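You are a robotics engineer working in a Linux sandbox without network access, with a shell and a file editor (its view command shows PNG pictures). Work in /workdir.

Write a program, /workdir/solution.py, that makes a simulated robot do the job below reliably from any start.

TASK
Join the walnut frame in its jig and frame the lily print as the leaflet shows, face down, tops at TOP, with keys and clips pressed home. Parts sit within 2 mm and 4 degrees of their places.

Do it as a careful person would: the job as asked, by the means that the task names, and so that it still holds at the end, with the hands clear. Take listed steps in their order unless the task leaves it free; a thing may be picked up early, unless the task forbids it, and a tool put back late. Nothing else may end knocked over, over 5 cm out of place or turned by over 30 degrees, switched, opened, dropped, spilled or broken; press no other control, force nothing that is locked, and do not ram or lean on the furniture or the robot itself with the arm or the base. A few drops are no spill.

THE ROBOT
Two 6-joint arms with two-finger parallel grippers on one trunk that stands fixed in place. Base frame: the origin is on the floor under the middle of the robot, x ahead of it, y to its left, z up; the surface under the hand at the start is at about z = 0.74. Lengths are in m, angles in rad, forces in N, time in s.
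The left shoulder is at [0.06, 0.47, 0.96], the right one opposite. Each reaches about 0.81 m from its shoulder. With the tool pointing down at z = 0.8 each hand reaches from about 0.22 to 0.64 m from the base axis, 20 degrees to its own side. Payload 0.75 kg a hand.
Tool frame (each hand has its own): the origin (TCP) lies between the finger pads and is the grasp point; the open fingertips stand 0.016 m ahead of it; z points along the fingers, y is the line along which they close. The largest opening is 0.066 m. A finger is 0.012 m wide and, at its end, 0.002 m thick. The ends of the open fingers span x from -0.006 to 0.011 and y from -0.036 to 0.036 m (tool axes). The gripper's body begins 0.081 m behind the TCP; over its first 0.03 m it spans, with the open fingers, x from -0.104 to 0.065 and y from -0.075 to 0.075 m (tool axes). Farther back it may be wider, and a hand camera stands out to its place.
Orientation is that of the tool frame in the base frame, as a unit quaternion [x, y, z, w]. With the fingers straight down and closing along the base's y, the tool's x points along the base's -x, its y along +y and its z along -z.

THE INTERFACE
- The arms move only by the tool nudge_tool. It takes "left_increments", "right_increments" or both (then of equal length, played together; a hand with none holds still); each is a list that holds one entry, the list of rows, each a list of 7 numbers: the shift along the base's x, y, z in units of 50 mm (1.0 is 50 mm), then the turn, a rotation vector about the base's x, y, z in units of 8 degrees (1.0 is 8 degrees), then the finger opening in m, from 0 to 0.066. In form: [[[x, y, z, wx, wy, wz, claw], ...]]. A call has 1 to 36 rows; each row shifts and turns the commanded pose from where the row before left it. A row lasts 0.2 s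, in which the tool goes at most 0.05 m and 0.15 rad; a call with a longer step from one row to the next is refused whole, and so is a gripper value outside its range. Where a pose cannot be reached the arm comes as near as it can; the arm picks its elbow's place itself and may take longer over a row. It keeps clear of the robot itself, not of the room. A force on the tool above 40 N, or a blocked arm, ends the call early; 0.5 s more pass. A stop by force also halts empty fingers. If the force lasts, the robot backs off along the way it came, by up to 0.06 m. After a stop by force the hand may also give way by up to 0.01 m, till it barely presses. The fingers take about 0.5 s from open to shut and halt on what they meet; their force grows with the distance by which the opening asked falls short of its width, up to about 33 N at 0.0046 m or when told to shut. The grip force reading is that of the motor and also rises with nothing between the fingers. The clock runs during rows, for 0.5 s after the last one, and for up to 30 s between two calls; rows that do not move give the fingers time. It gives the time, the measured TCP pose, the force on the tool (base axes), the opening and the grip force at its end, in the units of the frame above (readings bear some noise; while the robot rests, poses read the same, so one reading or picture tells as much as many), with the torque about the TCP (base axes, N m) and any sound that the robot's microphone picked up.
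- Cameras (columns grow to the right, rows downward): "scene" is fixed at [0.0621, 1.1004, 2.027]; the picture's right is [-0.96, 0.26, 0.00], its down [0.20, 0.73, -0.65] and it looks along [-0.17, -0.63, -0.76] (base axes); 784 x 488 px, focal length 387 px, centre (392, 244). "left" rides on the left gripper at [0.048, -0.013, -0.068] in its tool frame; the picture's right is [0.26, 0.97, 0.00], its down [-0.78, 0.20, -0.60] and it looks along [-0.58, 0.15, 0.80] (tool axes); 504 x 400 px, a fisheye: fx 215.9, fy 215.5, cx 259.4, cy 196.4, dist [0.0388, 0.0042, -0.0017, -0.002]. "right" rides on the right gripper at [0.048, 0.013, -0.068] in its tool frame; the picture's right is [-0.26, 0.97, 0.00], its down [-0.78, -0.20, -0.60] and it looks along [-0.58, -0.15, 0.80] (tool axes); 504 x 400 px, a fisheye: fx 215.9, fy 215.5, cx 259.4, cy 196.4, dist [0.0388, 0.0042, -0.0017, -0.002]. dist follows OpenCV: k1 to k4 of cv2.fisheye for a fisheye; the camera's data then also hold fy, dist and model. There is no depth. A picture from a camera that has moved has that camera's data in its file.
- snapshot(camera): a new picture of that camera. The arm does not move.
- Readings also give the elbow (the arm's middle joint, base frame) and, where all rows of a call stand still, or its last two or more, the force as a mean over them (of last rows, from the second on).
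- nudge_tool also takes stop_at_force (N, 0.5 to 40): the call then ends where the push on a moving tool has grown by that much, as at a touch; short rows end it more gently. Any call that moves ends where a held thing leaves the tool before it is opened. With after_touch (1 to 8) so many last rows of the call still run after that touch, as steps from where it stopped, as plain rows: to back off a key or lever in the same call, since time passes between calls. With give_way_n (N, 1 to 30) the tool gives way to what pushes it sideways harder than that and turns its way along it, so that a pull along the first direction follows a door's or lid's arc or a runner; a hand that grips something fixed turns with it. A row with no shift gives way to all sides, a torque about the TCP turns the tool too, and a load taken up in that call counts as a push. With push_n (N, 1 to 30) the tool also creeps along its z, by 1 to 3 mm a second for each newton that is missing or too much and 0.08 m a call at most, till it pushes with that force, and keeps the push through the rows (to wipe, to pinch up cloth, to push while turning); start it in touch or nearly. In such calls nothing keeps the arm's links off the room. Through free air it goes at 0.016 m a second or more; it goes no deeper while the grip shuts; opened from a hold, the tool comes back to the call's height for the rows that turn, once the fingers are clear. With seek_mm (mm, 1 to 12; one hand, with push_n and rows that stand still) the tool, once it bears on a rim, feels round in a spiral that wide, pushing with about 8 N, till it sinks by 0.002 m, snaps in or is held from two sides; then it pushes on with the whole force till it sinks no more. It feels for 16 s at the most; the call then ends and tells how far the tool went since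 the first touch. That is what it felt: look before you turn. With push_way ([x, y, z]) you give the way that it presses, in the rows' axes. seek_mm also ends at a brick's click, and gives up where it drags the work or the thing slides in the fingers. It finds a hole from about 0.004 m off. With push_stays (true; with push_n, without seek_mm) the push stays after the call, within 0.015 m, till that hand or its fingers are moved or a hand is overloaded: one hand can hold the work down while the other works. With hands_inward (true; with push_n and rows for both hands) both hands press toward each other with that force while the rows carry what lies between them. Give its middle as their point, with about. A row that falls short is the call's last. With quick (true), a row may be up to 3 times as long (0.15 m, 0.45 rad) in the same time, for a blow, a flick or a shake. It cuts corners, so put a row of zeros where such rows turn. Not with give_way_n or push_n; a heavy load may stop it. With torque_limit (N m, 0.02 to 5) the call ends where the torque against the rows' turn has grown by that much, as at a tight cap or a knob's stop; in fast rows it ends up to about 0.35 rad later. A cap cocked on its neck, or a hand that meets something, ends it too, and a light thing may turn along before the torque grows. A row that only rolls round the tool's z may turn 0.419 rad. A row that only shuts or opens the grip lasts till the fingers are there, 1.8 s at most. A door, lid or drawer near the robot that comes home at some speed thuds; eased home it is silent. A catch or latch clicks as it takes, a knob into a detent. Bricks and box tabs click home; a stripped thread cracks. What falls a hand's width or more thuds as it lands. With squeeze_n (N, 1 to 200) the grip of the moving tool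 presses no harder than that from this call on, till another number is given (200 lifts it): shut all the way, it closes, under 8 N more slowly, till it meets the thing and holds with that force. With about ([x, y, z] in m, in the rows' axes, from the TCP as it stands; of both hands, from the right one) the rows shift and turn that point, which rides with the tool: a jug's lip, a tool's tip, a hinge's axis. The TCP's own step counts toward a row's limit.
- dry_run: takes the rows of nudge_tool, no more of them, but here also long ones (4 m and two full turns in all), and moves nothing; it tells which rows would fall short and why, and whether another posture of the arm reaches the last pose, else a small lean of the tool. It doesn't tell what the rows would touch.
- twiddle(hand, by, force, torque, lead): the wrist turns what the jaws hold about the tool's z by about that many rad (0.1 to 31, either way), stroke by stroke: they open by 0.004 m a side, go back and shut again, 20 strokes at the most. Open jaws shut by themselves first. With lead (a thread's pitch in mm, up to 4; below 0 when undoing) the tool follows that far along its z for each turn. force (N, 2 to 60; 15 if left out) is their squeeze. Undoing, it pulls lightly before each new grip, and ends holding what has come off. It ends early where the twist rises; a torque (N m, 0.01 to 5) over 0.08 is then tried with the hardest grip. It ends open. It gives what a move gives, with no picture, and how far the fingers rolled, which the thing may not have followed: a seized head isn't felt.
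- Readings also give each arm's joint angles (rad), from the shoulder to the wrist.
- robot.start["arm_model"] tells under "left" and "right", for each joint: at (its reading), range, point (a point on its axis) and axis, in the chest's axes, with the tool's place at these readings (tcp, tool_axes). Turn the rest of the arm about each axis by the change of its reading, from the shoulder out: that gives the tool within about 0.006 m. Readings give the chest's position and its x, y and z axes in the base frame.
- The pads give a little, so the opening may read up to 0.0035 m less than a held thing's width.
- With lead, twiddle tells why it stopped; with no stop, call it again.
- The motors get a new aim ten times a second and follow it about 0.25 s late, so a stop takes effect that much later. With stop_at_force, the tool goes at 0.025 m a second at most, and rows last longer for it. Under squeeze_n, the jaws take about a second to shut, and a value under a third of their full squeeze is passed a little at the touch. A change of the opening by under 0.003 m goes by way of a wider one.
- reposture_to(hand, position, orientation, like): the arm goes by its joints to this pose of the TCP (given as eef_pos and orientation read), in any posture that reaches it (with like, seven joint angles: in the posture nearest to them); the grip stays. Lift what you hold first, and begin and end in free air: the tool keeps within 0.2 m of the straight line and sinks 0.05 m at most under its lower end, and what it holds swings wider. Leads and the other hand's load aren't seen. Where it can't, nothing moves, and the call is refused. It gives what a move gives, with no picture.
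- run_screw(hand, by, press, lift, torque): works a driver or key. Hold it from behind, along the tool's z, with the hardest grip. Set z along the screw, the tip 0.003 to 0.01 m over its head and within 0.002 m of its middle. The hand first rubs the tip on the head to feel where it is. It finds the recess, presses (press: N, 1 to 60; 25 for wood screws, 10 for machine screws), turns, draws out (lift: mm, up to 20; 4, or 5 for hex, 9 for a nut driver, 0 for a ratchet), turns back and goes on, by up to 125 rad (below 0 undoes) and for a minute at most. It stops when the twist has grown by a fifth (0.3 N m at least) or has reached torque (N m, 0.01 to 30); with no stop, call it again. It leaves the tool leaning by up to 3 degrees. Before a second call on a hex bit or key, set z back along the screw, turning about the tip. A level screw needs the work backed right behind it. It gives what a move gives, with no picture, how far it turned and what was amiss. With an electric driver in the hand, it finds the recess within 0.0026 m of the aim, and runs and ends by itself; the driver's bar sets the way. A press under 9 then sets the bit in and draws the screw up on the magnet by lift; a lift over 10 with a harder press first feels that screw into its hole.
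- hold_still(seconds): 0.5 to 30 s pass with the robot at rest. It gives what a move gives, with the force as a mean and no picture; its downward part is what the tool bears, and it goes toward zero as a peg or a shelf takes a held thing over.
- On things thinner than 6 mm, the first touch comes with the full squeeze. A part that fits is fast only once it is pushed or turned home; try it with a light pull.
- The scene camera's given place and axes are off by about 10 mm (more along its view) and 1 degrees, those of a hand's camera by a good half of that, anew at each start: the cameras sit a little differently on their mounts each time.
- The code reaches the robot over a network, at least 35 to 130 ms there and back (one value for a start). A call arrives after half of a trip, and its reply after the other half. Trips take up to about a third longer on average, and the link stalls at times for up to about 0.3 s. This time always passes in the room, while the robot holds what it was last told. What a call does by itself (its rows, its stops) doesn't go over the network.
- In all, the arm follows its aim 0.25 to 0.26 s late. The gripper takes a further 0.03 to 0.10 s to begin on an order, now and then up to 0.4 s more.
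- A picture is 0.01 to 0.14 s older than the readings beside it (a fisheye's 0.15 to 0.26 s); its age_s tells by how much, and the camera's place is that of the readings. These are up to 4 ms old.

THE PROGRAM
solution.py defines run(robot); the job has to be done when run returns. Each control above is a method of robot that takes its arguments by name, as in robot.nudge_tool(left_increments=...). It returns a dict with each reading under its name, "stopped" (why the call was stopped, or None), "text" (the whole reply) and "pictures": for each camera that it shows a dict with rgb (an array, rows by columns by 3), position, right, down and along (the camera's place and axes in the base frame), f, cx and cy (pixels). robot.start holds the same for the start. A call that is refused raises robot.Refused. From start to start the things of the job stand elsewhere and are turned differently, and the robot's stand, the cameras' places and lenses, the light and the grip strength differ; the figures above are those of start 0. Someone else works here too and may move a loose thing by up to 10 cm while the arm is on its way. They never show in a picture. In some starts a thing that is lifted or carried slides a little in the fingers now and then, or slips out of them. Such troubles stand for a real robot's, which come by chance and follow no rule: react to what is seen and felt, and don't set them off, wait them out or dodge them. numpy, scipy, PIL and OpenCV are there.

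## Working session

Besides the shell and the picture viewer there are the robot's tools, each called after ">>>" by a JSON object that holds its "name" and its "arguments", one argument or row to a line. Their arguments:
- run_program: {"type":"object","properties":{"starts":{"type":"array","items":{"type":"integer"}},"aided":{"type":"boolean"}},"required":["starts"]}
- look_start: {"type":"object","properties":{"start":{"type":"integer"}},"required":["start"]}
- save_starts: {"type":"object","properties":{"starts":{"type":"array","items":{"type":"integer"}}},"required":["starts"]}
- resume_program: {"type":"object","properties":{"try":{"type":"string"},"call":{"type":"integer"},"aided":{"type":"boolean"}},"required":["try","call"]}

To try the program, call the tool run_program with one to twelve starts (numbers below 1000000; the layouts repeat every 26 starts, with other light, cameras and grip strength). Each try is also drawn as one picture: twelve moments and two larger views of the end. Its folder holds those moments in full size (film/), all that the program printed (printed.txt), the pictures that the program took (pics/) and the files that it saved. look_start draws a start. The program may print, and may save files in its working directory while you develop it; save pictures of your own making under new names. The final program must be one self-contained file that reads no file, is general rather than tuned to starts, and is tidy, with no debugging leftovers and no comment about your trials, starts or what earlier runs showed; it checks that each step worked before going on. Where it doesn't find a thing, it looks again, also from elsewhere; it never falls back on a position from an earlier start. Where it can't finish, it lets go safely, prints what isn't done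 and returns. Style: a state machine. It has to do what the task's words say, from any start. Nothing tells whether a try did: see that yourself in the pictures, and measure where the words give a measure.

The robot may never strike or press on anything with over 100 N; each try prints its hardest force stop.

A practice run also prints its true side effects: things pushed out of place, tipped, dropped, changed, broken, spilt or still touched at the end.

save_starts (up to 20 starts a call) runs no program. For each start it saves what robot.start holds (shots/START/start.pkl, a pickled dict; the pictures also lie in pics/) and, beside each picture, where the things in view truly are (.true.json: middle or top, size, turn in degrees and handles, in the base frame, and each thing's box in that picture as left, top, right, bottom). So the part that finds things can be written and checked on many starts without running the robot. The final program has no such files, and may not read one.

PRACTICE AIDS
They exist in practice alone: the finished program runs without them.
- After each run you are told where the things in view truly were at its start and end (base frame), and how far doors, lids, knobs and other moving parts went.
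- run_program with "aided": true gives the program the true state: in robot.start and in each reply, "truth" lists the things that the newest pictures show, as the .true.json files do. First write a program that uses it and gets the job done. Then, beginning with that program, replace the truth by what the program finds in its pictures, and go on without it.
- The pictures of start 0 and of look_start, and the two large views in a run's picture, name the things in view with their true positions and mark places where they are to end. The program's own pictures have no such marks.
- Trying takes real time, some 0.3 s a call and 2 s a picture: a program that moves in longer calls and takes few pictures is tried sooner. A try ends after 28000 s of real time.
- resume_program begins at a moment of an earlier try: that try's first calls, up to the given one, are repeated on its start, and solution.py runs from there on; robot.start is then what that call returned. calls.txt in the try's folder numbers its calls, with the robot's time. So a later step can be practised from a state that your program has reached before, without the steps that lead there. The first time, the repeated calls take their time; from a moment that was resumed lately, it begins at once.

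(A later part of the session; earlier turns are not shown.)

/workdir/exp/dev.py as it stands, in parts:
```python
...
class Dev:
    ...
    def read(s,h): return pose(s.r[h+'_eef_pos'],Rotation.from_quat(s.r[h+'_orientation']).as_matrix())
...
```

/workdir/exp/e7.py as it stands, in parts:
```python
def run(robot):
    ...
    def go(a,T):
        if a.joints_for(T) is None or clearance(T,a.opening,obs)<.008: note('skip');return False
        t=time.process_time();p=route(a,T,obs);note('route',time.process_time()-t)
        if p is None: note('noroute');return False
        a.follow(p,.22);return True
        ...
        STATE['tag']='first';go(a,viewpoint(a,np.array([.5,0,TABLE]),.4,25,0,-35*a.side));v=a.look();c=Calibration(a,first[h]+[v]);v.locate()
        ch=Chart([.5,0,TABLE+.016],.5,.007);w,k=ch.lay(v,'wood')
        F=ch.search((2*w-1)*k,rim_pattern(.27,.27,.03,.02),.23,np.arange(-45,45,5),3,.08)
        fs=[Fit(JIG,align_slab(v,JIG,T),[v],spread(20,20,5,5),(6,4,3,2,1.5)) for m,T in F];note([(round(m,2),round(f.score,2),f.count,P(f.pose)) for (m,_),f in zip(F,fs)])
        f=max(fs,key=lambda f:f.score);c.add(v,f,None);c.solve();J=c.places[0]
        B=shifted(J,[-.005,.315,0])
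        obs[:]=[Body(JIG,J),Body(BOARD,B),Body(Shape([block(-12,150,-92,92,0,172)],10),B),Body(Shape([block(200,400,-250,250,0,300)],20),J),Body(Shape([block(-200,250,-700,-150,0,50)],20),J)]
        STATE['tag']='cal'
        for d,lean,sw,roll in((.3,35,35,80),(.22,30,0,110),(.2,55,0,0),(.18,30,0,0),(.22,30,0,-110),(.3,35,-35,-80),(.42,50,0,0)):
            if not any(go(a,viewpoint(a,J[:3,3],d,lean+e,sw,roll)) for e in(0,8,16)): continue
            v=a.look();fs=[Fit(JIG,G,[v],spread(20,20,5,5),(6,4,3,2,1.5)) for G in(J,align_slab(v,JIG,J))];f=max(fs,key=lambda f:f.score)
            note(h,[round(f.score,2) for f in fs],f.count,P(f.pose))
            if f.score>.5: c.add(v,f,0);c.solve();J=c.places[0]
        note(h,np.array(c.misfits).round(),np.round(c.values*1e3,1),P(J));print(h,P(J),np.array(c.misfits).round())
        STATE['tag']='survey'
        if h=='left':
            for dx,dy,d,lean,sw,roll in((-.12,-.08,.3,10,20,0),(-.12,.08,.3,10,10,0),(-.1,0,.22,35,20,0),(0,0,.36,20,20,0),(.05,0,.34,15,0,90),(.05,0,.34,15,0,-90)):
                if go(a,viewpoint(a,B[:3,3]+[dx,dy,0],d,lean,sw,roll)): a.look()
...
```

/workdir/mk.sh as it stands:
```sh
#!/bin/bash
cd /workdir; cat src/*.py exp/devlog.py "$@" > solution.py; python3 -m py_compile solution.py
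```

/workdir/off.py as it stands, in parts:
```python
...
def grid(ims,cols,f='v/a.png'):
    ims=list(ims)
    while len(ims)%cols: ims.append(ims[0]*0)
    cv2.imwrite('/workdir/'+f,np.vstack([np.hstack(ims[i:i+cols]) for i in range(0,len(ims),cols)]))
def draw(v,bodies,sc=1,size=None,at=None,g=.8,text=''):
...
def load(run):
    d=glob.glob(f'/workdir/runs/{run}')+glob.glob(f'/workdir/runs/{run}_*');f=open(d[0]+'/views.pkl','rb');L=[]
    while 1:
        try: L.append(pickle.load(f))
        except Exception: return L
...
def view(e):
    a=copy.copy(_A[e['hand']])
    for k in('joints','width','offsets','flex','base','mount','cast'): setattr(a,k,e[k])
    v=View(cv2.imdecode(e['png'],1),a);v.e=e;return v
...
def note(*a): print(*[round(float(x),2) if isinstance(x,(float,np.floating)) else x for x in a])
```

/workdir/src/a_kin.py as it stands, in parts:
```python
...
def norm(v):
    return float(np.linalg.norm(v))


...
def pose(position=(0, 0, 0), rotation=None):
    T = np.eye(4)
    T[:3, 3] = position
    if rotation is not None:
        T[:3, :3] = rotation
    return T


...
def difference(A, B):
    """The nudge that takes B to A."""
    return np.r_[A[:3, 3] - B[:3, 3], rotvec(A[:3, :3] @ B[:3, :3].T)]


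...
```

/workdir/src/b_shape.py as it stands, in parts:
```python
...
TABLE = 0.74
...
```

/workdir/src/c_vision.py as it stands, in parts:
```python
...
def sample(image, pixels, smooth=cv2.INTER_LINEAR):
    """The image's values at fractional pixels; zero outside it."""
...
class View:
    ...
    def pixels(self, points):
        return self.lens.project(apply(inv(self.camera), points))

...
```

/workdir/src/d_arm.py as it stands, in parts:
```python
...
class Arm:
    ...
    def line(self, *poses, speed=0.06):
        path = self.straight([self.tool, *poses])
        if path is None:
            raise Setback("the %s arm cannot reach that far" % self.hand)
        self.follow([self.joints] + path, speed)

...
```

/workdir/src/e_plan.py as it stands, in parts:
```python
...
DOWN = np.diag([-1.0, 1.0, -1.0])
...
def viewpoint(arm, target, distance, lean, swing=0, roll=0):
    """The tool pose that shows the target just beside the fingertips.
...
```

View /workdir/v/a.png

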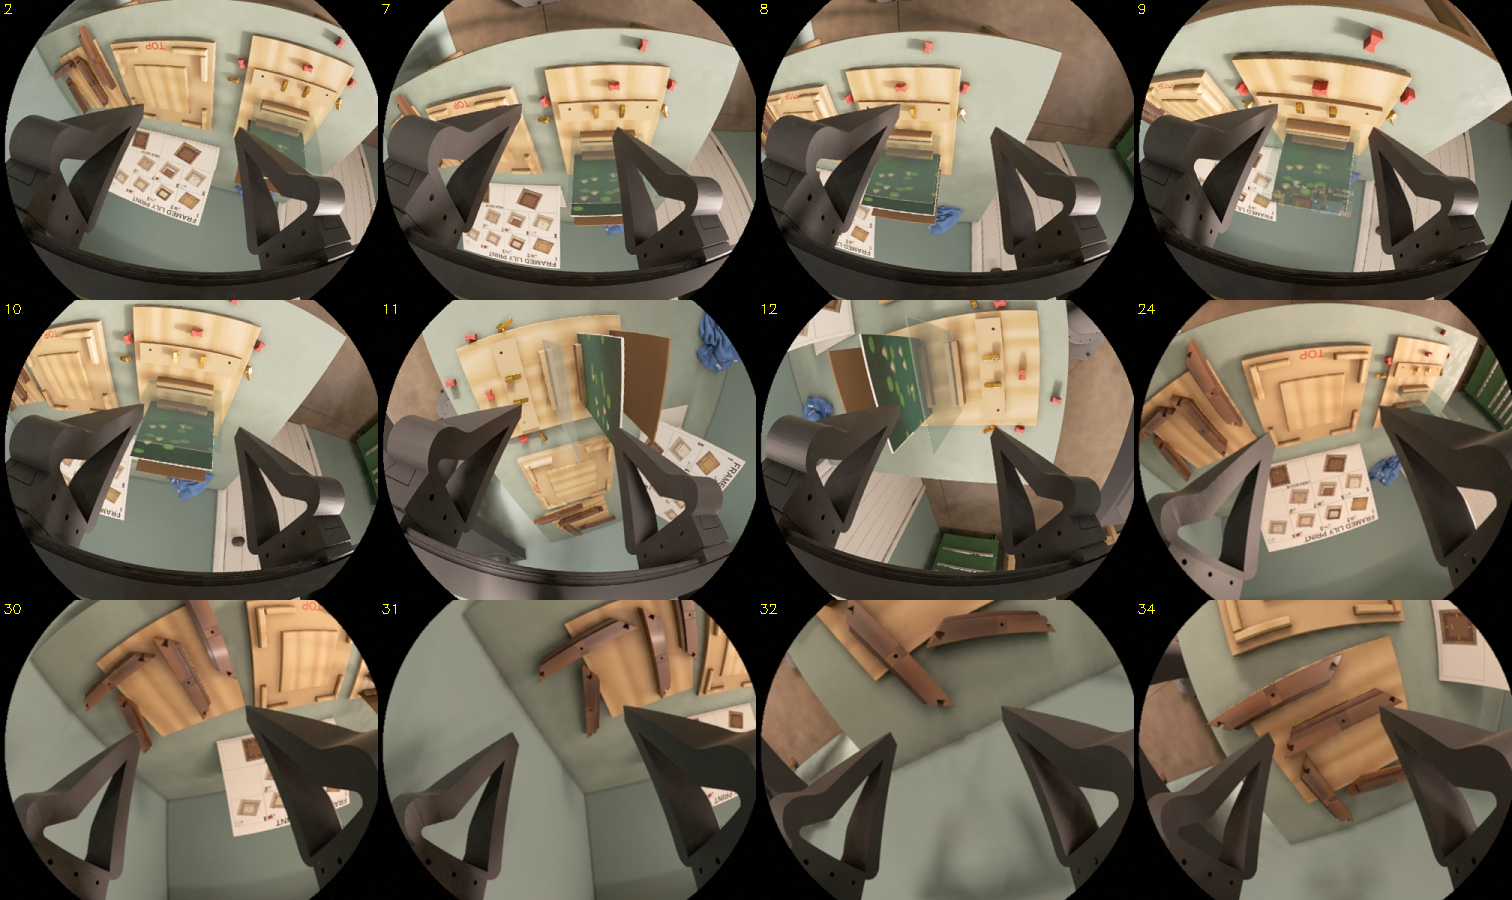

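```bash
cd /workdir && cat > t17.py <<'E'
from off import *
ims=[]
for run in sys.argv[1:]:
    L=load(run);last={e['hand']:e for e in L}
    xs=np.arange(1.1,.1,-.0025);ys=np.arange(.9,-.9,-.0025);G=np.stack(np.meshgrid(xs,ys,[TABLE],indexing='ij'),-1)[:,:,0]
    best=np.full(G.shape[:2],9.);im=np.zeros(G.shape,np.uint8)
    for e in L:
        if e['tag'] not in('survey','first','park'): continue
        for k in('offsets','flex','base','mount'): e[k]=last[e['hand']][k]
        v=view(e);uv=v.pixels(G);d=np.linalg.norm((G-v.camera[:3,3])[...,:2],axis=-1)/(v.camera[2,3]-TABLE)**2+99*(sample(v.clear,uv)<1)+99*(uv[...,1]>330)
        m=d<best;best[m]=d[m];im[m]=sample(v.rgb,uv)[m][:,::-1]
    for x in range(2,11): cv2.line(im,(0,int((1.1-x/10)*400)),(720,int((1.1-x/10)*400)),(255,255,0),1) if x in(3,7) else 0;cv2.putText(im,str(x),(0,int((1.1-x/10)*400)+4),0,.4,(0,255,255))
    for y in(-.6,-.7,.6): cv2.line(im,(int((.9-y)*400),0),(int((.9-y)*400),400),(255,255,0),1)
    ims.append(im)
grid(ims,2)
E
python3 t17.py 012_start1 012_start3
```

```text
(no output)
```

View /workdir/v/a.png

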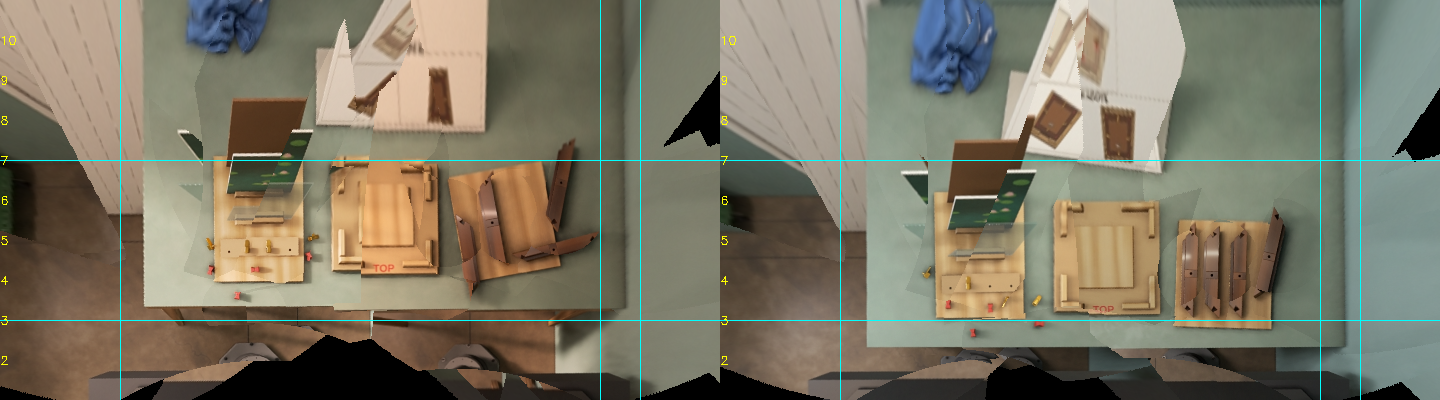

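```bash
cd /workdir && python3 - <<'E'
from off import *
ims=[]
for r in('012_start1','012_start3'):
  for i,e in enumerate(load(r)):
    if isinstance(e['tag'],dict):
        ims.append(draw(view(e),[],3,250,np.array(e['tag']['centre'])+([.004,.004,0] if r[-1]=='1' else 0),1,f"{i} {e['tag']['tilt']}"))
grid(ims[:24],6)
E
```

```text
(no output)
```

View /workdir/v/a.png

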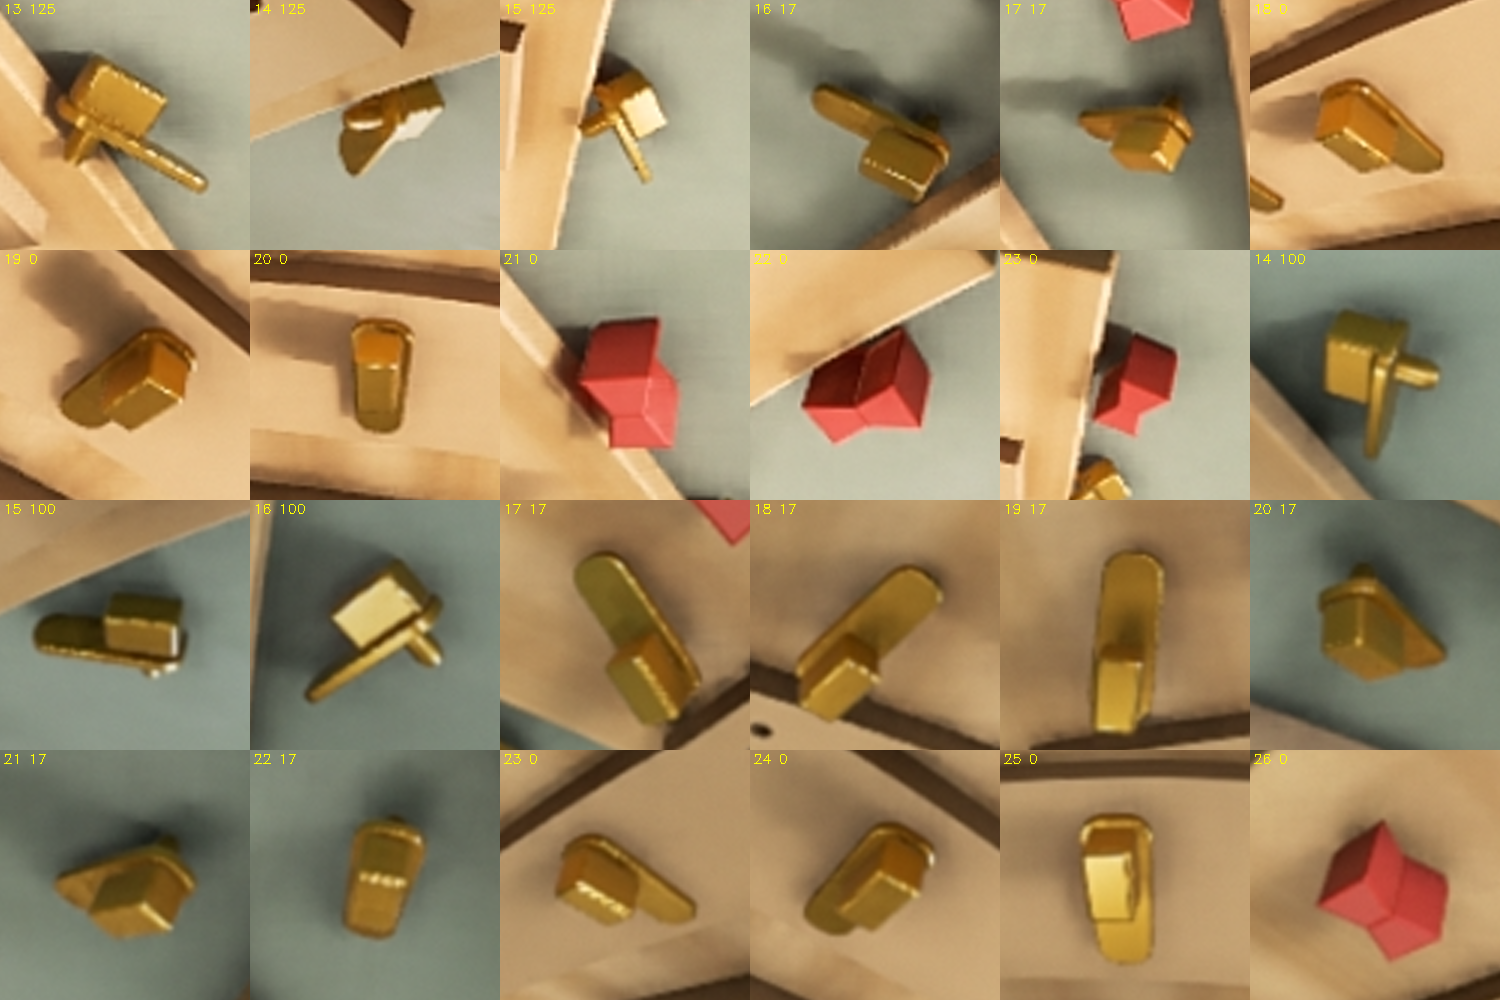

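```bash
cd /workdir && python3 - <<'E'
import json,glob
for s in range(26):
    T={}
    for f in glob.glob(f'shots/{s}/pics/*.true.json'):
        d=json.load(open(f));d=d['things'] if isinstance(d,dict) and 'things' in d else d
        for t in d: T[t['name'],tuple(t['centre'])]=t
    g=lambda n:[t['tilt'] for t in T.values() if n in t['name']]
    p=[t['centre'][:2] for t in T.values() if 'pane' in t['name']][0]
    print(s,round(p[0]*20)/20,round((p[1]-.249)*20)/20-.066 and -.016 if p[1]>.275 else -.066,'R',[x for x in g('rail') if x],'K',[x for x in g('key') if x],'C',g('clip'))
E
python3 - <<'E'
s=open('/workdir/exp/e7.py').read()
s=s.replace('''        for d,lean,sw,roll in((.3,35,35,80),(.22,30,0,110),(.2,55,0,0),(.18,30,0,0),(.22,30,0,-110),(.3,35,-35,-80),(.42,50,0,0)):
            if not any(go(a,viewpoint(a,J[:3,3],d,lean+e,sw,roll)) for e in(0,8,16)): continue''','''        for d,lean,sw,roll in((.3,35,35,80),(.22,30,0,110),(.2,55,0,0),(.18,30,0,0),(.22,30,0,-110),(.3,35,-35,-80),(.36,35,0,0)):
            if not any(go(a,viewpoint(a,J[:3,3],d,lean+e,sw*k,roll)) for k in(1,.7) for e in(0,-8,8,-16,16)): continue''')
s=s.replace("note('skip');","").replace("note('route',time.process_time()-t)","")
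s+='''    if abs(robot.start['left_eef_pos'][0]-.3741)<.001:
        a=A['left']
        for y in(.47,.3,.15,0):
            o=[]
            for x in(.12,.16,.2,.24):
                Ts=[pose([.3,y,1.02],DOWN),pose([.3,y,.76],DOWN)]+[pose([.3-.01*i,y,{.12:.76,.16:.8,.2:.84,.24:.9}[x]],DOWN) for i in range(26)];rows=[];p=a.aim
                for T in Ts: rows.append((difference(T,p)/np.repeat([.05,np.radians(8)],3)).tolist()+[.066]);p=T
                r=robot.dry_run(left_increments=[rows]);note('DRY',y,x,{k:v for k,v in r.items() if k not in('truth','pictures','text')},r['text'][:260])
'''
open('/workdir/exp/e7.py','w').write(s)
E
./mk.sh exp/e7.py
```

```text
0 0.5 -0.066 R [] K [] C [0, 0, 0, 17]
1 0.55 -0.066 R [8] K [] C [125, 0, 0, 17]
2 0.55 -0.066 R [13] K [90, 90] C [17, 0, 0, 4]
3 0.45 -0.066 R [] K [] C [100, 0, 17, 17]
4 0.5 -0.016 R [] K [] C [17, 0, 0, 100]
5 0.55 -0.066 R [] K [] C [100, 0, 0, 17]
6 0.55 -0.016 R [] K [90] C [0, 32, 3, 17]
7 0.55 -0.066 R [] K [] C [17, 17, 0, 0]
8 0.55 -0.066 R [5] K [180] C [17, 0, 0, 17]
9 0.5 -0.066 R [23, 5] K [] C [10, 4, 45]
10 0.5 -0.066 R [7] K [90] C [0, 0, 17, 100]
11 0.5 -0.066 R [] K [180, 90] C [0, 100]
12 0.5 -0.066 R [7] K [] C [100, 0, 0, 100]
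13 0.5 -0.066 R [5] K [] C [100, 7, 100, 17]
14 0.55 -0.066 R [] K [90] C [45, 0, 0, 100]
15 0.5 -0.066 R [4] K [] C [100, 0, 0, 17]
16 0.55 -0.066 R [] K [] C [17, 0, 0, 0]
17 0.55 -0.066 R [] K [] C [17, 100, 17]
18 0.5 -0.066 R [4] K [90] C [45, 0, 100, 100]
19 0.55 -0.066 R [] K [90] C [0, 4, 0, 100]
20 0.45 -0.066 R [28] K [] C [17, 17, 0, 6]
21 0.5 -0.016 R [] K [] C [100, 0, 0, 17]
22 0.55 -0.016 R [17] K [] C [17, 4, 0, 17]
23 0.55 -0.066 R [] K [] C [17, 100, 17, 17]
24 0.55 -0.016 R [28, 4] K [] C [180, 4, 17, 4]
25 0.5 -0.016 R [] K [] C [100, 45]
```

>>> {"name": "run_program", "arguments": {
  "starts": [2,6,8,9,11,13,18,24],
  "aided": true
}}

```text
start 2: the program ran to its end; ended at 195 s after 110 calls; force stops 0; side effects: none; picture: runs/013_start2/film.png
truly, at the start (base frame, m): mitred rail middle [0.526, -0.293, 0.763], turned 162.0 degrees; mitred rail middle [0.536, -0.372, 0.763], turned -3.0 degrees; mitred rail middle [0.533, -0.432, 0.763], turned -3.0 degrees; mitred rail middle [0.553, -0.543, 0.758], turned -172.0 degrees; acrylic pane middle [0.554, 0.256, 0.831], turned -92.0 degrees; lily pond print middle [0.617, 0.254, 0.831], turned -92.0 degrees; hardboard back middle [0.684, 0.252, 0.831], turned -92.0 degrees; dovetail key middle [0.344, 0.373, 0.748], turned 148.0 degrees; retaining clip middle [0.504, 0.38, 0.747], turned -141.0 degrees; dovetail key middle [0.375, 0.285, 0.746], turned -83.0 degrees; retaining clip middle [0.487, 0.283, 0.761], turned -92.0 degrees; dovetail key middle [0.375, 0.224, 0.746], turned 81.0 degrees; retaining clip middle [0.485, 0.233, 0.761], turned -92.0 degrees; dovetail key middle [0.428, 0.15, 0.759], turned 99.0 degrees; retaining clip middle [0.514, 0.194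, 0.761], turned 42.0 degrees; sheet board middle [0.553, 0.256, 0.756], turned -92.0 degrees
truly, at the end (base frame, m): mitred rail middle [0.526, -0.293, 0.763], turned 162.0 degrees; mitred rail middle [0.536, -0.372, 0.763], turned -3.0 degrees; mitred rail middle [0.533, -0.432, 0.763], turned -3.0 degrees; mitred rail middle [0.553, -0.543, 0.758], turned -172.0 degrees; acrylic pane middle [0.554, 0.256, 0.831], turned -92.0 degrees; lily pond print middle [0.617, 0.254, 0.831], turned -92.0 degrees; hardboard back middle [0.684, 0.252, 0.831], turned -92.0 degrees; dovetail key middle [0.344, 0.373, 0.748], turned 148.0 degrees; retaining clip middle [0.504, 0.38, 0.747], turned -141.0 degrees; dovetail key middle [0.375, 0.285, 0.746], turned -83.0 degrees; dovetail key middle [0.375, 0.224, 0.746], turned 81.0 degrees; dovetail key middle [0.428, 0.15, 0.759], turned 99.0 degrees; retaining clip middle [0.514, 0.194, 0.761], turned 42.0 degrees; moulding board middle [0.535, -0.402, 0.745], turned -93.0 degrees; sheet board middle [0.553, 0.256, 0.756], turned -92.0 degrees
left (555.6 -61.4 740.0 y0.4 t0.0) [241.   3.   3.   2.   4.   2.   2.   1.]
right (548.1 -65.1 740.0 y-0.2 t0.0) [2. 2. 2. 2. 2. 7. 6.]

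start 6: the program ran to its end; ended at 183 s after 94 calls; force stops 0; side effects: none; picture: runs/013_start6/film.png
truly, at the start (base frame, m): mitred rail middle [0.623, -0.215, 0.763], turned 2.0 degrees; mitred rail middle [0.626, -0.275, 0.763], turned 2.0 degrees; mitred rail middle [0.628, -0.335, 0.763], turned 2.0 degrees; mitred rail middle [0.555, -0.51, 0.752], turned -16.0 degrees; acrylic pane middle [0.545, 0.299, 0.831], turned -90.0 degrees; lily pond print middle [0.61, 0.299, 0.831], turned -90.0 degrees; hardboard back middle [0.677, 0.299, 0.831], turned -90.0 degrees; dovetail key middle [0.425, 0.421, 0.748], turned -37.0 degrees; retaining clip middle [0.479, 0.374, 0.761], turned -90.0 degrees; dovetail key middle [0.42, 0.324, 0.759], turned -45.0 degrees; retaining clip middle [0.514, 0.33, 0.758], turned -111.0 degrees; dovetail key middle [0.446, 0.278, 0.759], turned 134.0 degrees; retaining clip middle [0.512, 0.252, 0.761], turned 100.0 degrees; dovetail key middle [0.366, 0.171, 0.746], turned -151.0 degrees; retaining clip middle [0.473, 0.179, 0.747], turned -60.0 degrees; sheet board middle [0.545, 0.299, 0.756], turned -90.0 degrees
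truly, at the end (base frame, m): mitred rail middle [0.623, -0.215, 0.763], turned 2.0 degrees; mitred rail middle [0.626, -0.275, 0.763], turned 2.0 degrees; mitred rail middle [0.628, -0.335, 0.763], turned 2.0 degrees; mitred rail middle [0.555, -0.51, 0.752], turned -16.0 degrees; acrylic pane middle [0.545, 0.299, 0.831], turned -90.0 degrees; lily pond print middle [0.61, 0.299, 0.831], turned -90.0 degrees; hardboard back middle [0.677, 0.299, 0.831], turned -90.0 degrees; dovetail key middle [0.425, 0.421, 0.748], turned -37.0 degrees; retaining clip middle [0.479, 0.374, 0.761], turned -90.0 degrees; dovetail key middle [0.42, 0.324, 0.759], turned -45.0 degrees; dovetail key middle [0.446, 0.278, 0.759], turned 134.0 degrees; retaining clip middle [0.512, 0.252, 0.761], turned 100.0 degrees; dovetail key middle [0.366, 0.171, 0.746], turned -151.0 degrees; retaining clip middle [0.473, 0.179, 0.747], turned -60.0 degrees; sheet board middle [0.545, 0.299, 0.756], turned -90.0 degrees; moulding board middle [0.627, -0.305, 0.745], turned -88.0 degrees
left (556.5 -8.7 740.0 y0.4 t0.0) [2. 5. 1. 6. 3. 5. 3. 4.]
right (549.1 -13.0 740.0 y0.2 t0.0) [3. 4. 1. 1. 1. 1. 5. 5.]

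start 8: the program ran to its end; ended at 177 s after 88 calls; force stops 0; side effects: none; picture: runs/013_start8/film.png
truly, at the start (base frame, m): mitred rail middle [0.505, -0.294, 0.763], turned 166.0 degrees; mitred rail middle [0.579, -0.363, 0.763], turned -10.0 degrees; mitred rail middle [0.602, -0.438, 0.763], turned -11.0 degrees; mitred rail middle [0.512, -0.534, 0.758], turned -178.0 degrees; acrylic pane middle [0.547, 0.249, 0.831], turned -90.0 degrees; lily pond print middle [0.61, 0.249, 0.831], turned -90.0 degrees; hardboard back middle [0.676, 0.249, 0.831], turned -90.0 degrees; dovetail key middle [0.346, 0.327, 0.748], turned -163.0 degrees; retaining clip middle [0.438, 0.315, 0.758], turned -150.0 degrees; dovetail key middle [0.351, 0.288, 0.748], turned 104.0 degrees; retaining clip middle [0.478, 0.274, 0.761], turned -90.0 degrees; dovetail key middle [0.358, 0.249, 0.748], turned -105.0 degrees; retaining clip middle [0.478, 0.224, 0.761], turned -90.0 degrees; dovetail key middle [0.348, 0.125, 0.748], turned 23.0 degrees; retaining clip middle [0.516, 0.156, 0.758], turned -51.0 degrees; squaring jig middle [0.55, -0.066, 0.755], turned -90.0 degrees
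truly, at the end (base frame, m): mitred rail middle [0.505, -0.294, 0.763], turned 166.0 degrees; mitred rail middle [0.579, -0.363, 0.763], turned -10.0 degrees; mitred rail middle [0.602, -0.438, 0.763], turned -11.0 degrees; mitred rail middle [0.512, -0.534, 0.758], turned -178.0 degrees; acrylic pane middle [0.547, 0.249, 0.831], turned -90.0 degrees; lily pond print middle [0.61, 0.249, 0.831], turned -90.0 degrees; hardboard back middle [0.676, 0.249, 0.831], turned -90.0 degrees; dovetail key middle [0.346, 0.327, 0.748], turned -163.0 degrees; retaining clip middle [0.438, 0.315, 0.758], turned -150.0 degrees; dovetail key middle [0.351, 0.288, 0.748], turned 104.0 degrees; retaining clip middle [0.478, 0.274, 0.761], turned -90.0 degrees; dovetail key middle [0.358, 0.249, 0.748], turned -105.0 degrees; dovetail key middle [0.348, 0.125, 0.748], turned 23.0 degrees; moulding board middle [0.574, -0.392, 0.745], turned -100.0 degrees; sheet board middle [0.545, 0.249, 0.756], turned -90.0 degrees
left (548.4 -70.9 740.0 y-0.2 t0.0) [5. 2. 2. 4. 4. 6. 5. 4.]
right (550.0 -63.2 740.0 y0.2 t0.0) [1. 2. 2. 3. 4. 3.]

start 9: the program ran to its end; ended at 161 s after 82 calls; force stops 0; side effects: none; picture: runs/013_start9/film.png
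truly, at the start (base frame, m): mitred rail middle [0.514, -0.247, 0.757], turned 175.0 degrees; mitred rail middle [0.489, -0.355, 0.763], turned -8.0 degrees; mitred rail middle [0.48, -0.414, 0.763], turned -8.0 degrees; mitred rail middle [0.48, -0.576, 0.757], turned -142.0 degrees; acrylic pane middle [0.497, 0.249, 0.831], turned -90.0 degrees; lily pond print middle [0.56, 0.249, 0.831], turned -90.0 degrees; hardboard back middle [0.626, 0.249, 0.831], turned -90.0 degrees; dovetail key middle [0.345, 0.351, 0.759], turned 109.0 degrees; dovetail key middle [0.367, 0.305, 0.759], turned 111.0 degrees; retaining clip middle [0.455, 0.268, 0.761], turned 57.0 degrees; dovetail key middle [0.319, 0.247, 0.748], turned 139.0 degrees; retaining clip middle [0.456, 0.19, 0.761], turned 125.0 degrees; dovetail key middle [0.306, 0.141, 0.748], turned -159.0 degrees; retaining clip middle [0.41, 0.134, 0.753], turned 166.0 degrees; squaring jig middle [0.5, -0.066, 0.755], turned -90.0 degrees; sheet board middle [0.495, 0.249, 0.756], turned -90.0 degrees
truly, at the end (base frame, m): mitred rail middle [0.514, -0.247, 0.757], turned 175.0 degrees; mitred rail middle [0.489, -0.355, 0.763], turned -8.0 degrees; mitred rail middle [0.48, -0.414, 0.763], turned -8.0 degrees; mitred rail middle [0.48, -0.576, 0.757], turned -142.0 degrees; acrylic pane middle [0.497, 0.249, 0.831], turned -90.0 degrees; lily pond print middle [0.56, 0.249, 0.831], turned -90.0 degrees; hardboard back middle [0.626, 0.249, 0.831], turned -90.0 degrees; dovetail key middle [0.345, 0.351, 0.759], turned 109.0 degrees; retaining clip middle [0.443, 0.366, 0.753], turned 51.0 degrees; dovetail key middle [0.367, 0.305, 0.759], turned 111.0 degrees; dovetail key middle [0.319, 0.247,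 0.748], turned 139.0 degrees; retaining clip middle [0.456, 0.19, 0.761], turned 125.0 degrees; dovetail key middle [0.306, 0.141, 0.748], turned -159.0 degrees; retaining clip middle [0.41, 0.134, 0.753], turned 166.0 degrees; moulding board middle [0.485, -0.384, 0.745], turned -98.0 degrees; sheet board middle [0.495, 0.249, 0.756], turned -90.0 degrees
left (496.7 -69.2 740.0 y0.0 t0.0) [5. 4. 3. 8. 5. 8. 1. 2.]
right (505.9 -70.1 740.0 y-0.2 t0.0) [1. 2. 2. 2. 4. 7.]

start 11: the program ran to its end; ended at 183 s after 88 calls; force stops 0; side effects: none; picture: runs/013_start11/film.png
truly, at the start (base frame, m): mitred rail middle [0.445, -0.277, 0.763], turned 7.0 degrees; mitred rail middle [0.452, -0.337, 0.763], turned 7.0 degrees; mitred rail middle [0.46, -0.396, 0.763], turned 7.0 degrees; mitred rail middle [0.457, -0.555, 0.752], turned -30.0 degrees; acrylic pane middle [0.506, 0.25, 0.831], turned -89.0 degrees; lily pond print middle [0.569, 0.25, 0.831], turned -89.0 degrees; hardboard back middle [0.635, 0.251, 0.831], turned -89.0 degrees; dovetail key middle [0.395, 0.397, 0.748], turned 3.0 degrees; dovetail key middle [0.335, 0.266, 0.748], turned -31.0 degrees; dovetail key middle [0.307, 0.206, 0.748], turned 3.0 degrees; retaining clip middle [0.438, 0.224, 0.761], turned -89.0 degrees; dovetail key middle [0.321, 0.153, 0.749], turned 86.0 degrees; retaining clip middle [0.444, 0.12, 0.745], turned -151.0 degrees; moulding board middle [0.456, -0.367, 0.745], turned -83.0 degrees; squaring jig middle [0.5, -0.066, 0.755], turned -90.0 degrees; sheet board middle [0.504, 0.25, 0.756], turned -89.0 degrees
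truly, at the end (base frame, m): mitred rail middle [0.445, -0.277, 0.763], turned 7.0 degrees; mitred rail middle [0.452, -0.337, 0.763], turned 7.0 degrees; mitred rail middle [0.46, -0.396, 0.763], turned 7.0 degrees; mitred rail middle [0.457, -0.555, 0.752], turned -30.0 degrees; acrylic pane middle [0.506, 0.25, 0.831], turned -89.0 degrees; lily pond print middle [0.569, 0.25, 0.831], turned -89.0 degrees; hardboard back middle [0.635, 0.251, 0.831], turned -89.0 degrees; dovetail key middle [0.395, 0.397, 0.748], turned 3.0 degrees; dovetail key middle [0.335, 0.266, 0.748], turned -31.0 degrees; retaining clip middle [0.437, 0.274, 0.761], turned -89.0 degrees; dovetail key middle [0.307, 0.206, 0.748], turned 3.0 degrees; retaining clip middle [0.438, 0.224, 0.761], turned -89.0 degrees; dovetail key middle [0.321, 0.153, 0.749], turned 86.0 degrees; retaining clip middle [0.444, 0.12, 0.745], turned -151.0 degrees; moulding board middle [0.456, -0.367, 0.745], turned -83.0 degrees; sheet board middle [0.504, 0.25, 0.756], turned -89.0 degrees
left (500.9 -65.9 740.0 y-0.0 t0.0) [1. 3. 2. 3. 3. 2. 2. 2.]
right (497.5 -65.7 740.0 y0.3 t0.0) [1. 2. 1. 2. 2. 3. 6.]

start 13: the program ran to its end; ended at 173 s after 86 calls; force stops 0; side effects: none; picture: runs/013_start13/film.png
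truly, at the start (base frame, m): mitred rail middle [0.441, -0.281, 0.763], turned -1.0 degrees; mitred rail middle [0.611, -0.329, 0.763], turned 9.0 degrees; mitred rail middle [0.498, -0.406, 0.763], turned 8.0 degrees; mitred rail middle [0.558, -0.521, 0.76], turned -38.0 degrees; acrylic pane middle [0.503, 0.25, 0.831], turned -87.0 degrees; lily pond print middle [0.566, 0.254, 0.831], turned -87.0 degrees; hardboard back middle [0.633, 0.257, 0.831], turned -87.0 degrees; dovetail key middle [0.344, 0.405, 0.748], turned 50.0 degrees; retaining clip middle [0.412, 0.419, 0.745], turned -145.0 degrees; dovetail key middle [0.375, 0.268, 0.759], turned -42.0 degrees; retaining clip middle [0.459, 0.297, 0.761], turned 124.0 degrees; dovetail key middle [0.378, 0.218, 0.759], turned -42.0 degrees; retaining clip middle [0.472, 0.21, 0.756], turned -20.0 degrees; dovetail key middle [0.34, 0.133, 0.748], turned 26.0 degrees; retaining clip middle [0.48, 0.163, 0.758], turned -154.0 degrees; sheet board middle [0.501, 0.25, 0.756], turned -87.0 degrees
truly, at the end (base frame, m): mitred rail middle [0.441, -0.281, 0.763], turned -1.0 degrees; mitred rail middle [0.611, -0.329, 0.763], turned 9.0 degrees; mitred rail middle [0.498, -0.406, 0.763], turned 8.0 degrees; mitred rail middle [0.558, -0.521, 0.76], turned -38.0 degrees; acrylic pane middle [0.503, 0.25, 0.831], turned -87.0 degrees; lily pond print middle [0.566, 0.254, 0.831], turned -87.0 degrees; hardboard back middle [0.633, 0.257, 0.831], turned -87.0 degrees; dovetail key middle [0.344, 0.405, 0.748], turned 50.0 degrees; retaining clip middle [0.412, 0.419, 0.745], turned -145.0 degrees; dovetail key middle [0.375, 0.268, 0.759], turned -42.0 degrees; dovetail key middle [0.378, 0.218, 0.759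], turned -42.0 degrees; retaining clip middle [0.472, 0.21, 0.756], turned -20.0 degrees; retaining clip middle [0.48, 0.163, 0.758], turned -154.0 degrees; moulding board middle [0.494, -0.376, 0.745], turned -82.0 degrees; sheet board middle [0.501, 0.25, 0.756], turned -87.0 degrees
left (496.1 -70.0 740.0 y-0.4 t0.0) [2. 1. 2. 1. 3. 1. 2. 2.]
right (502.8 -66.3 740.0 y0.2 t0.0) [3. 2. 1. 2. 4. 4. 5.]

start 18: the program crashed; ended at 106 s after 53 calls; force stops 0; side effects: none; picture: runs/013_start18/film.png
truly, at the start (base frame, m): mitred rail middle [0.498, -0.26, 0.763], turned 5.0 degrees; mitred rail middle [0.503, -0.319, 0.763], turned 5.0 degrees; mitred rail middle [0.508, -0.379, 0.763], turned 5.0 degrees; mitred rail middle [0.536, -0.516, 0.76], turned -78.0 degrees; acrylic pane middle [0.508, 0.255, 0.831], turned -89.0 degrees; lily pond print middle [0.572, 0.256, 0.831], turned -89.0 degrees; hardboard back middle [0.638, 0.257, 0.831], turned -89.0 degrees; dovetail key middle [0.29, 0.308, 0.748], turned -120.0 degrees; retaining clip middle [0.435, 0.368, 0.753], turned 10.0 degrees; dovetail key middle [0.327, 0.275, 0.746], turned -151.0 degrees; retaining clip middle [0.44, 0.279, 0.761], turned -89.0 degrees; dovetail key middle [0.318, 0.193, 0.748], turned 26.0 degrees; retaining clip middle [0.486, 0.184, 0.756], turned 160.0 degrees; dovetail key middle [0.389, 0.097, 0.748], turned -95.0 degrees; retaining clip middle [0.423, 0.11, 0.745], turned 12.0 degrees; squaring jig middle [0.5, -0.066, 0.755], turned -90.0 degrees
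truly, at the end (base frame, m): mitred rail middle [0.498, -0.26, 0.763], turned 5.0 degrees; mitred rail middle [0.503, -0.319, 0.763], turned 5.0 degrees; mitred rail middle [0.508, -0.379, 0.763], turned 5.0 degrees; mitred rail middle [0.536, -0.516, 0.76], turned -78.0 degrees; acrylic pane middle [0.508, 0.255, 0.831], turned -89.0 degrees; lily pond print middle [0.572, 0.256, 0.831], turned -89.0 degrees; hardboard back middle [0.638, 0.257, 0.831], turned -89.0 degrees; dovetail key middle [0.29, 0.308, 0.748], turned -120.0 degrees; retaining clip middle [0.435, 0.368, 0.753], turned 10.0 degrees; dovetail key middle [0.327, 0.275, 0.746], turned -151.0 degrees; retaining clip middle [0.44, 0.279, 0.761], turned -89.0 degrees; dovetail key middle [0.318, 0.193, 0.748], turned 26.0 degrees; retaining clip middle [0.486, 0.184, 0.756], turned 160.0 degrees; dovetail key middle [0.389, 0.097, 0.748], turned -95.0 degrees; retaining clip middle [0.423, 0.11, 0.745], turned 12.0 degrees; sheet board middle [0.507, 0.255, 0.756], turned -89.0 degrees
left (500.2 -64.9 740.0 y0.3 t0.0) [1. 4. 1. 3. 4. 3. 0. 3.]
Traceback (most recent call last):
  File "solution.py", line 990, in run
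    if any(go(a,viewpoint(a,np.array(t['centre']),d,lean+e,sw,roll)) for d,e,roll in((.115,0,0),(.13,10,0),(.15,18,0))): a.look()
       ~~~^^^^^^^^^^^^^^^^^^^^^^^^^^^^^^^^^^^^^^^^^^^^^^^^^^^^^^^^^^^^^^^^^^^^^^^^^^^^^^^^^^^^^^^^^^^^^^^^^^^^^^^^^^^^^
  File "solution.py", line 990, in <genexpr>
    if any(go(a,viewpoint(a,np.array(t['centre']),d,lean+e,sw,roll)) for d,e,roll in((.115,0,0),(.13,10,0),(.15,18,0))): a.look()
           ~~^^^^^^^^^^^^^^^^^^^^^^^^^^^^^^^^^^^^^^^^^^^^^^^^^^^^^^^
  File "solution.py", line 960, in go
    a.follow(p,.22);return True
    ~~~~~~~~^^^^^^^
  File "solution.py", line 734, in follow
    self.play(aims + [aims[-1], self.model.forward(self.at_ease(path[-1]))])
    ~~~~~~~~~^^^^^^^^^^^^^^^^^^^^^^^^^^^^^^^^^^^^^^^^^^^^^^^^^^^^^^^^^^^^^^^
  File "solution.py", line 711, in play
    raise Setback("the %s arm was stopped on its way" % self.hand)
<run_path>.Setback: the left arm was stopped on its way

start 24: the program ran to its end; ended at 184 s after 90 calls; force stops 0; side effects: none; picture: runs/013_start24/film.png
truly, at the start (base frame, m): mitred rail middle [0.654, -0.198, 0.758], turned -3.0 degrees; mitred rail middle [0.545, -0.301, 0.763], turned 0.0 degrees; mitred rail middle [0.545, -0.361, 0.763], turned 0.0 degrees; mitred rail middle [0.512, -0.505, 0.759], turned 115.0 degrees; acrylic pane middle [0.547, 0.299, 0.831], turned -90.0 degrees; lily pond print middle [0.61, 0.299, 0.831], turned -90.0 degrees; hardboard back middle [0.676, 0.299, 0.831], turned -90.0 degrees; dovetail key middle [0.366, 0.386, 0.748], turned -28.0 degrees; retaining clip middle [0.494, 0.446, 0.749], turned -178.0 degrees; dovetail key middle [0.42, 0.324, 0.759], turned -45.0 degrees; retaining clip middle [0.507,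 0.315, 0.761], turned 63.0 degrees; dovetail key middle [0.433, 0.243, 0.759], turned 177.0 degrees; retaining clip middle [0.516, 0.268, 0.758], turned -18.0 degrees; dovetail key middle [0.449, 0.161, 0.748], turned -107.0 degrees; retaining clip middle [0.483, 0.196, 0.761], turned -8.0 degrees; squaring jig middle [0.55, -0.016, 0.755], turned -90.0 degrees
truly, at the end (base frame, m): mitred rail middle [0.654, -0.198, 0.758], turned -3.0 degrees; mitred rail middle [0.545, -0.301, 0.763], turned 0.0 degrees; mitred rail middle [0.545, -0.361, 0.763], turned 0.0 degrees; mitred rail middle [0.512, -0.505, 0.759], turned 115.0 degrees; acrylic pane middle [0.547, 0.299, 0.831], turned -90.0 degrees; lily pond print middle [0.61, 0.299, 0.831], turned -90.0 degrees; hardboard back middle [0.676, 0.299, 0.831], turned -90.0 degrees; dovetail key middle [0.366, 0.386, 0.748], turned -28.0 degrees; retaining clip middle [0.494, 0.446, 0.749], turned -178.0 degrees; dovetail key middle [0.42, 0.324, 0.759], turned -45.0 degrees; dovetail key middle [0.433, 0.243, 0.759], turned 177.0 degrees; dovetail key middle [0.449, 0.161, 0.748], turned -107.0 degrees; retaining clip middle [0.483, 0.196, 0.761], turned -8.0 degrees; moulding board middle [0.545, -0.331, 0.745], turned -90.0 degrees; sheet board middle [0.545, 0.299, 0.756], turned -90.0 degrees
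left (549.5 -16.4 740.0 y0.1 t0.0) [3. 3. 5. 3. 2. 2. 2. 5.]
right (551.2 -15.9 740.0 y-0.1 t0.0) [2. 5. 1. 2. 1. 2. 5. 5.]
```

```bash
cd /workdir && grep DRY runs/013_start2/log.txt | cut -c12-330; free -m | head -2
```

```text
DRY 0.47 0.12 {'stopped': None, 'left hand would fall short': "row 10, 11, 12, 13, 14, 15, 16, 17, 18, 19, 20, 21, 22, 23, 24, 25, 26, 27, 28 (row 10: the arm would meet the robot's body; short by 0.006 m and 0.0 rad; no clear posture reaches the last pose from here)"} left hand would fall short: row 10, 11, 12, 13, 1
DRY 0.47 0.16 {'stopped': None, 'left hand would fall short': "row 11, 12, 13, 14, 15, 16, 17, 18, 19, 20, 21, 22, 23, 24, 25, 26, 27, 28 (row 11: the arm would meet the robot's body; short by 0.008 m and 0.0 rad; no clear posture reaches the last pose from here)"} left hand would fall short: row 11, 12, 13, 14, 15, 1
DRY 0.47 0.2 {'stopped': None, 'left hand would fall short': "row 14, 15, 16, 17, 18, 19, 20, 21, 22, 23, 24, 25, 26, 27, 28 (row 14: the arm would meet the robot's body; short by 0.006 m and 0.0 rad; no clear posture reaches the last pose from here)"} left hand would fall short: row 14, 15, 16, 17, 18, 19, 20, 21, 22
DRY 0.47 0.24 {'stopped': None, 'left hand would fall short': "row 16, 17, 18, 19, 20, 21, 22, 23, 24, 25, 26, 27, 28 (row 16: the arm would meet the robot's body; short by 0.007 m and 0.0 rad; no clear posture reaches the last pose from here)"} left hand would fall short: row 16, 17, 18, 19, 20, 21, 22, 23, 24, 25, 2
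DRY 0.3 0.12 {'stopped': None, 'left hand would fall short': "row 10, 11, 12, 13, 14, 15, 16, 17, 18, 19, 20, 21, 22, 23, 24, 25, 26, 27, 28 (row 10: the arm would meet the robot's body; short by 0.008 m and 0.0 rad; no clear posture reaches the last pose from here)"} left hand would fall short: row 10, 11, 12, 13, 14
DRY 0.3 0.16 {'stopped': None, 'left hand would fall short': "row 14, 15, 16, 17, 18, 19, 20, 21, 22, 23, 24, 25, 26, 27, 28 (row 14: the arm would meet the robot's body; short by 0.007 m and 0.0 rad; no clear posture reaches the last pose from here)"} left hand would fall short: row 14, 15, 16, 17, 18, 19, 20, 21, 22
DRY 0.3 0.2 {'stopped': None, 'left hand would fall short': "row 15, 16, 17, 18, 19, 20, 21, 22, 23, 24, 25, 26, 27, 28 (row 15: the arm would meet the robot's body; short by 0.01 m and 0.0 rad; no clear posture reaches the last pose from here)"} left hand would fall short: row 15, 16, 17, 18, 19, 20, 21, 22, 23, 24, 
DRY 0.3 0.24 {'stopped': None, 'every row is in reach': ''} every row is in reach
DRY 0.15 0.12 {'stopped': None, 'left hand would fall short': "row 10, 11, 12, 13, 14, 15, 16, 17, 18, 19, 20, 21, 22, 23, 24, 25, 26, 27, 28 (row 10: the arm would meet the robot's body; short by 0.007 m and 0.0 rad; no clear posture reaches the last pose from here)"} left hand would fall short: row 10, 11, 12, 13, 1
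DRY 0.15 0.16 {'stopped': None, 'left hand would fall short': "row 14, 15, 16, 17, 18, 19, 20, 21, 22, 23, 24, 25, 26, 27, 28 (row 14: the arm would meet the robot's body; short by 0.007 m and 0.0 rad; no clear posture reaches the last pose from here)"} left hand would fall short: row 14, 15, 16, 17, 18, 19, 20, 21, 2
DRY 0.15 0.2 {'stopped': None, 'left hand would fall short': "row 15, 16, 17, 18, 19, 20, 21, 22, 23, 24, 25, 26, 27, 28 (row 15: the arm would meet the robot's body; short by 0.01 m and 0.0 rad; no clear posture reaches the last pose from here)"} left hand would fall short: row 15, 16, 17, 18, 19, 20, 21, 22, 23, 24,
DRY 0.15 0.24 {'stopped': None, 'every row is in reach': ''} every row is in reach
DRY 0 0.12 {'stopped': None, 'left hand would fall short': "row 10, 11, 12, 13, 14, 15, 16, 17, 18, 19, 20, 21, 22, 23, 24, 25, 26, 27, 28 (row 10: the arm would meet the robot's body; short by 0.006 m and 0.0 rad; no clear posture reaches the last pose from here)"} left hand would fall short: row 10, 11, 12, 13, 14, 
DRY 0 0.16 {'stopped': None, 'left hand would fall short': "row 14, 15, 16, 17, 18, 19, 20, 21, 22, 23, 24, 25, 26, 27, 28 (row 14: the arm would meet the robot's body; short by 0.008 m and 0.0 rad; no clear posture reaches the last pose from here)"} left hand would fall short: row 14, 15, 16, 17, 18, 19, 20, 21, 22, 
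DRY 0 0.2 {'stopped': None, 'left hand would fall short': "row 15, 16, 17, 18, 19, 20, 21, 22, 23, 24, 25, 26, 27, 28 (row 15: the arm would meet the robot's body; short by 0.01 m and 0.0 rad; no clear posture reaches the last pose from here)"} left hand would fall short: row 15, 16, 17, 18, 19, 20, 21, 22, 23, 24, 25
DRY 0 0.24 {'stopped': None, 'every row is in reach': ''} every row is in reach
               total        used        free      shared  buff/cache   available
Mem:            3984         344        3420          13         442        3640
```

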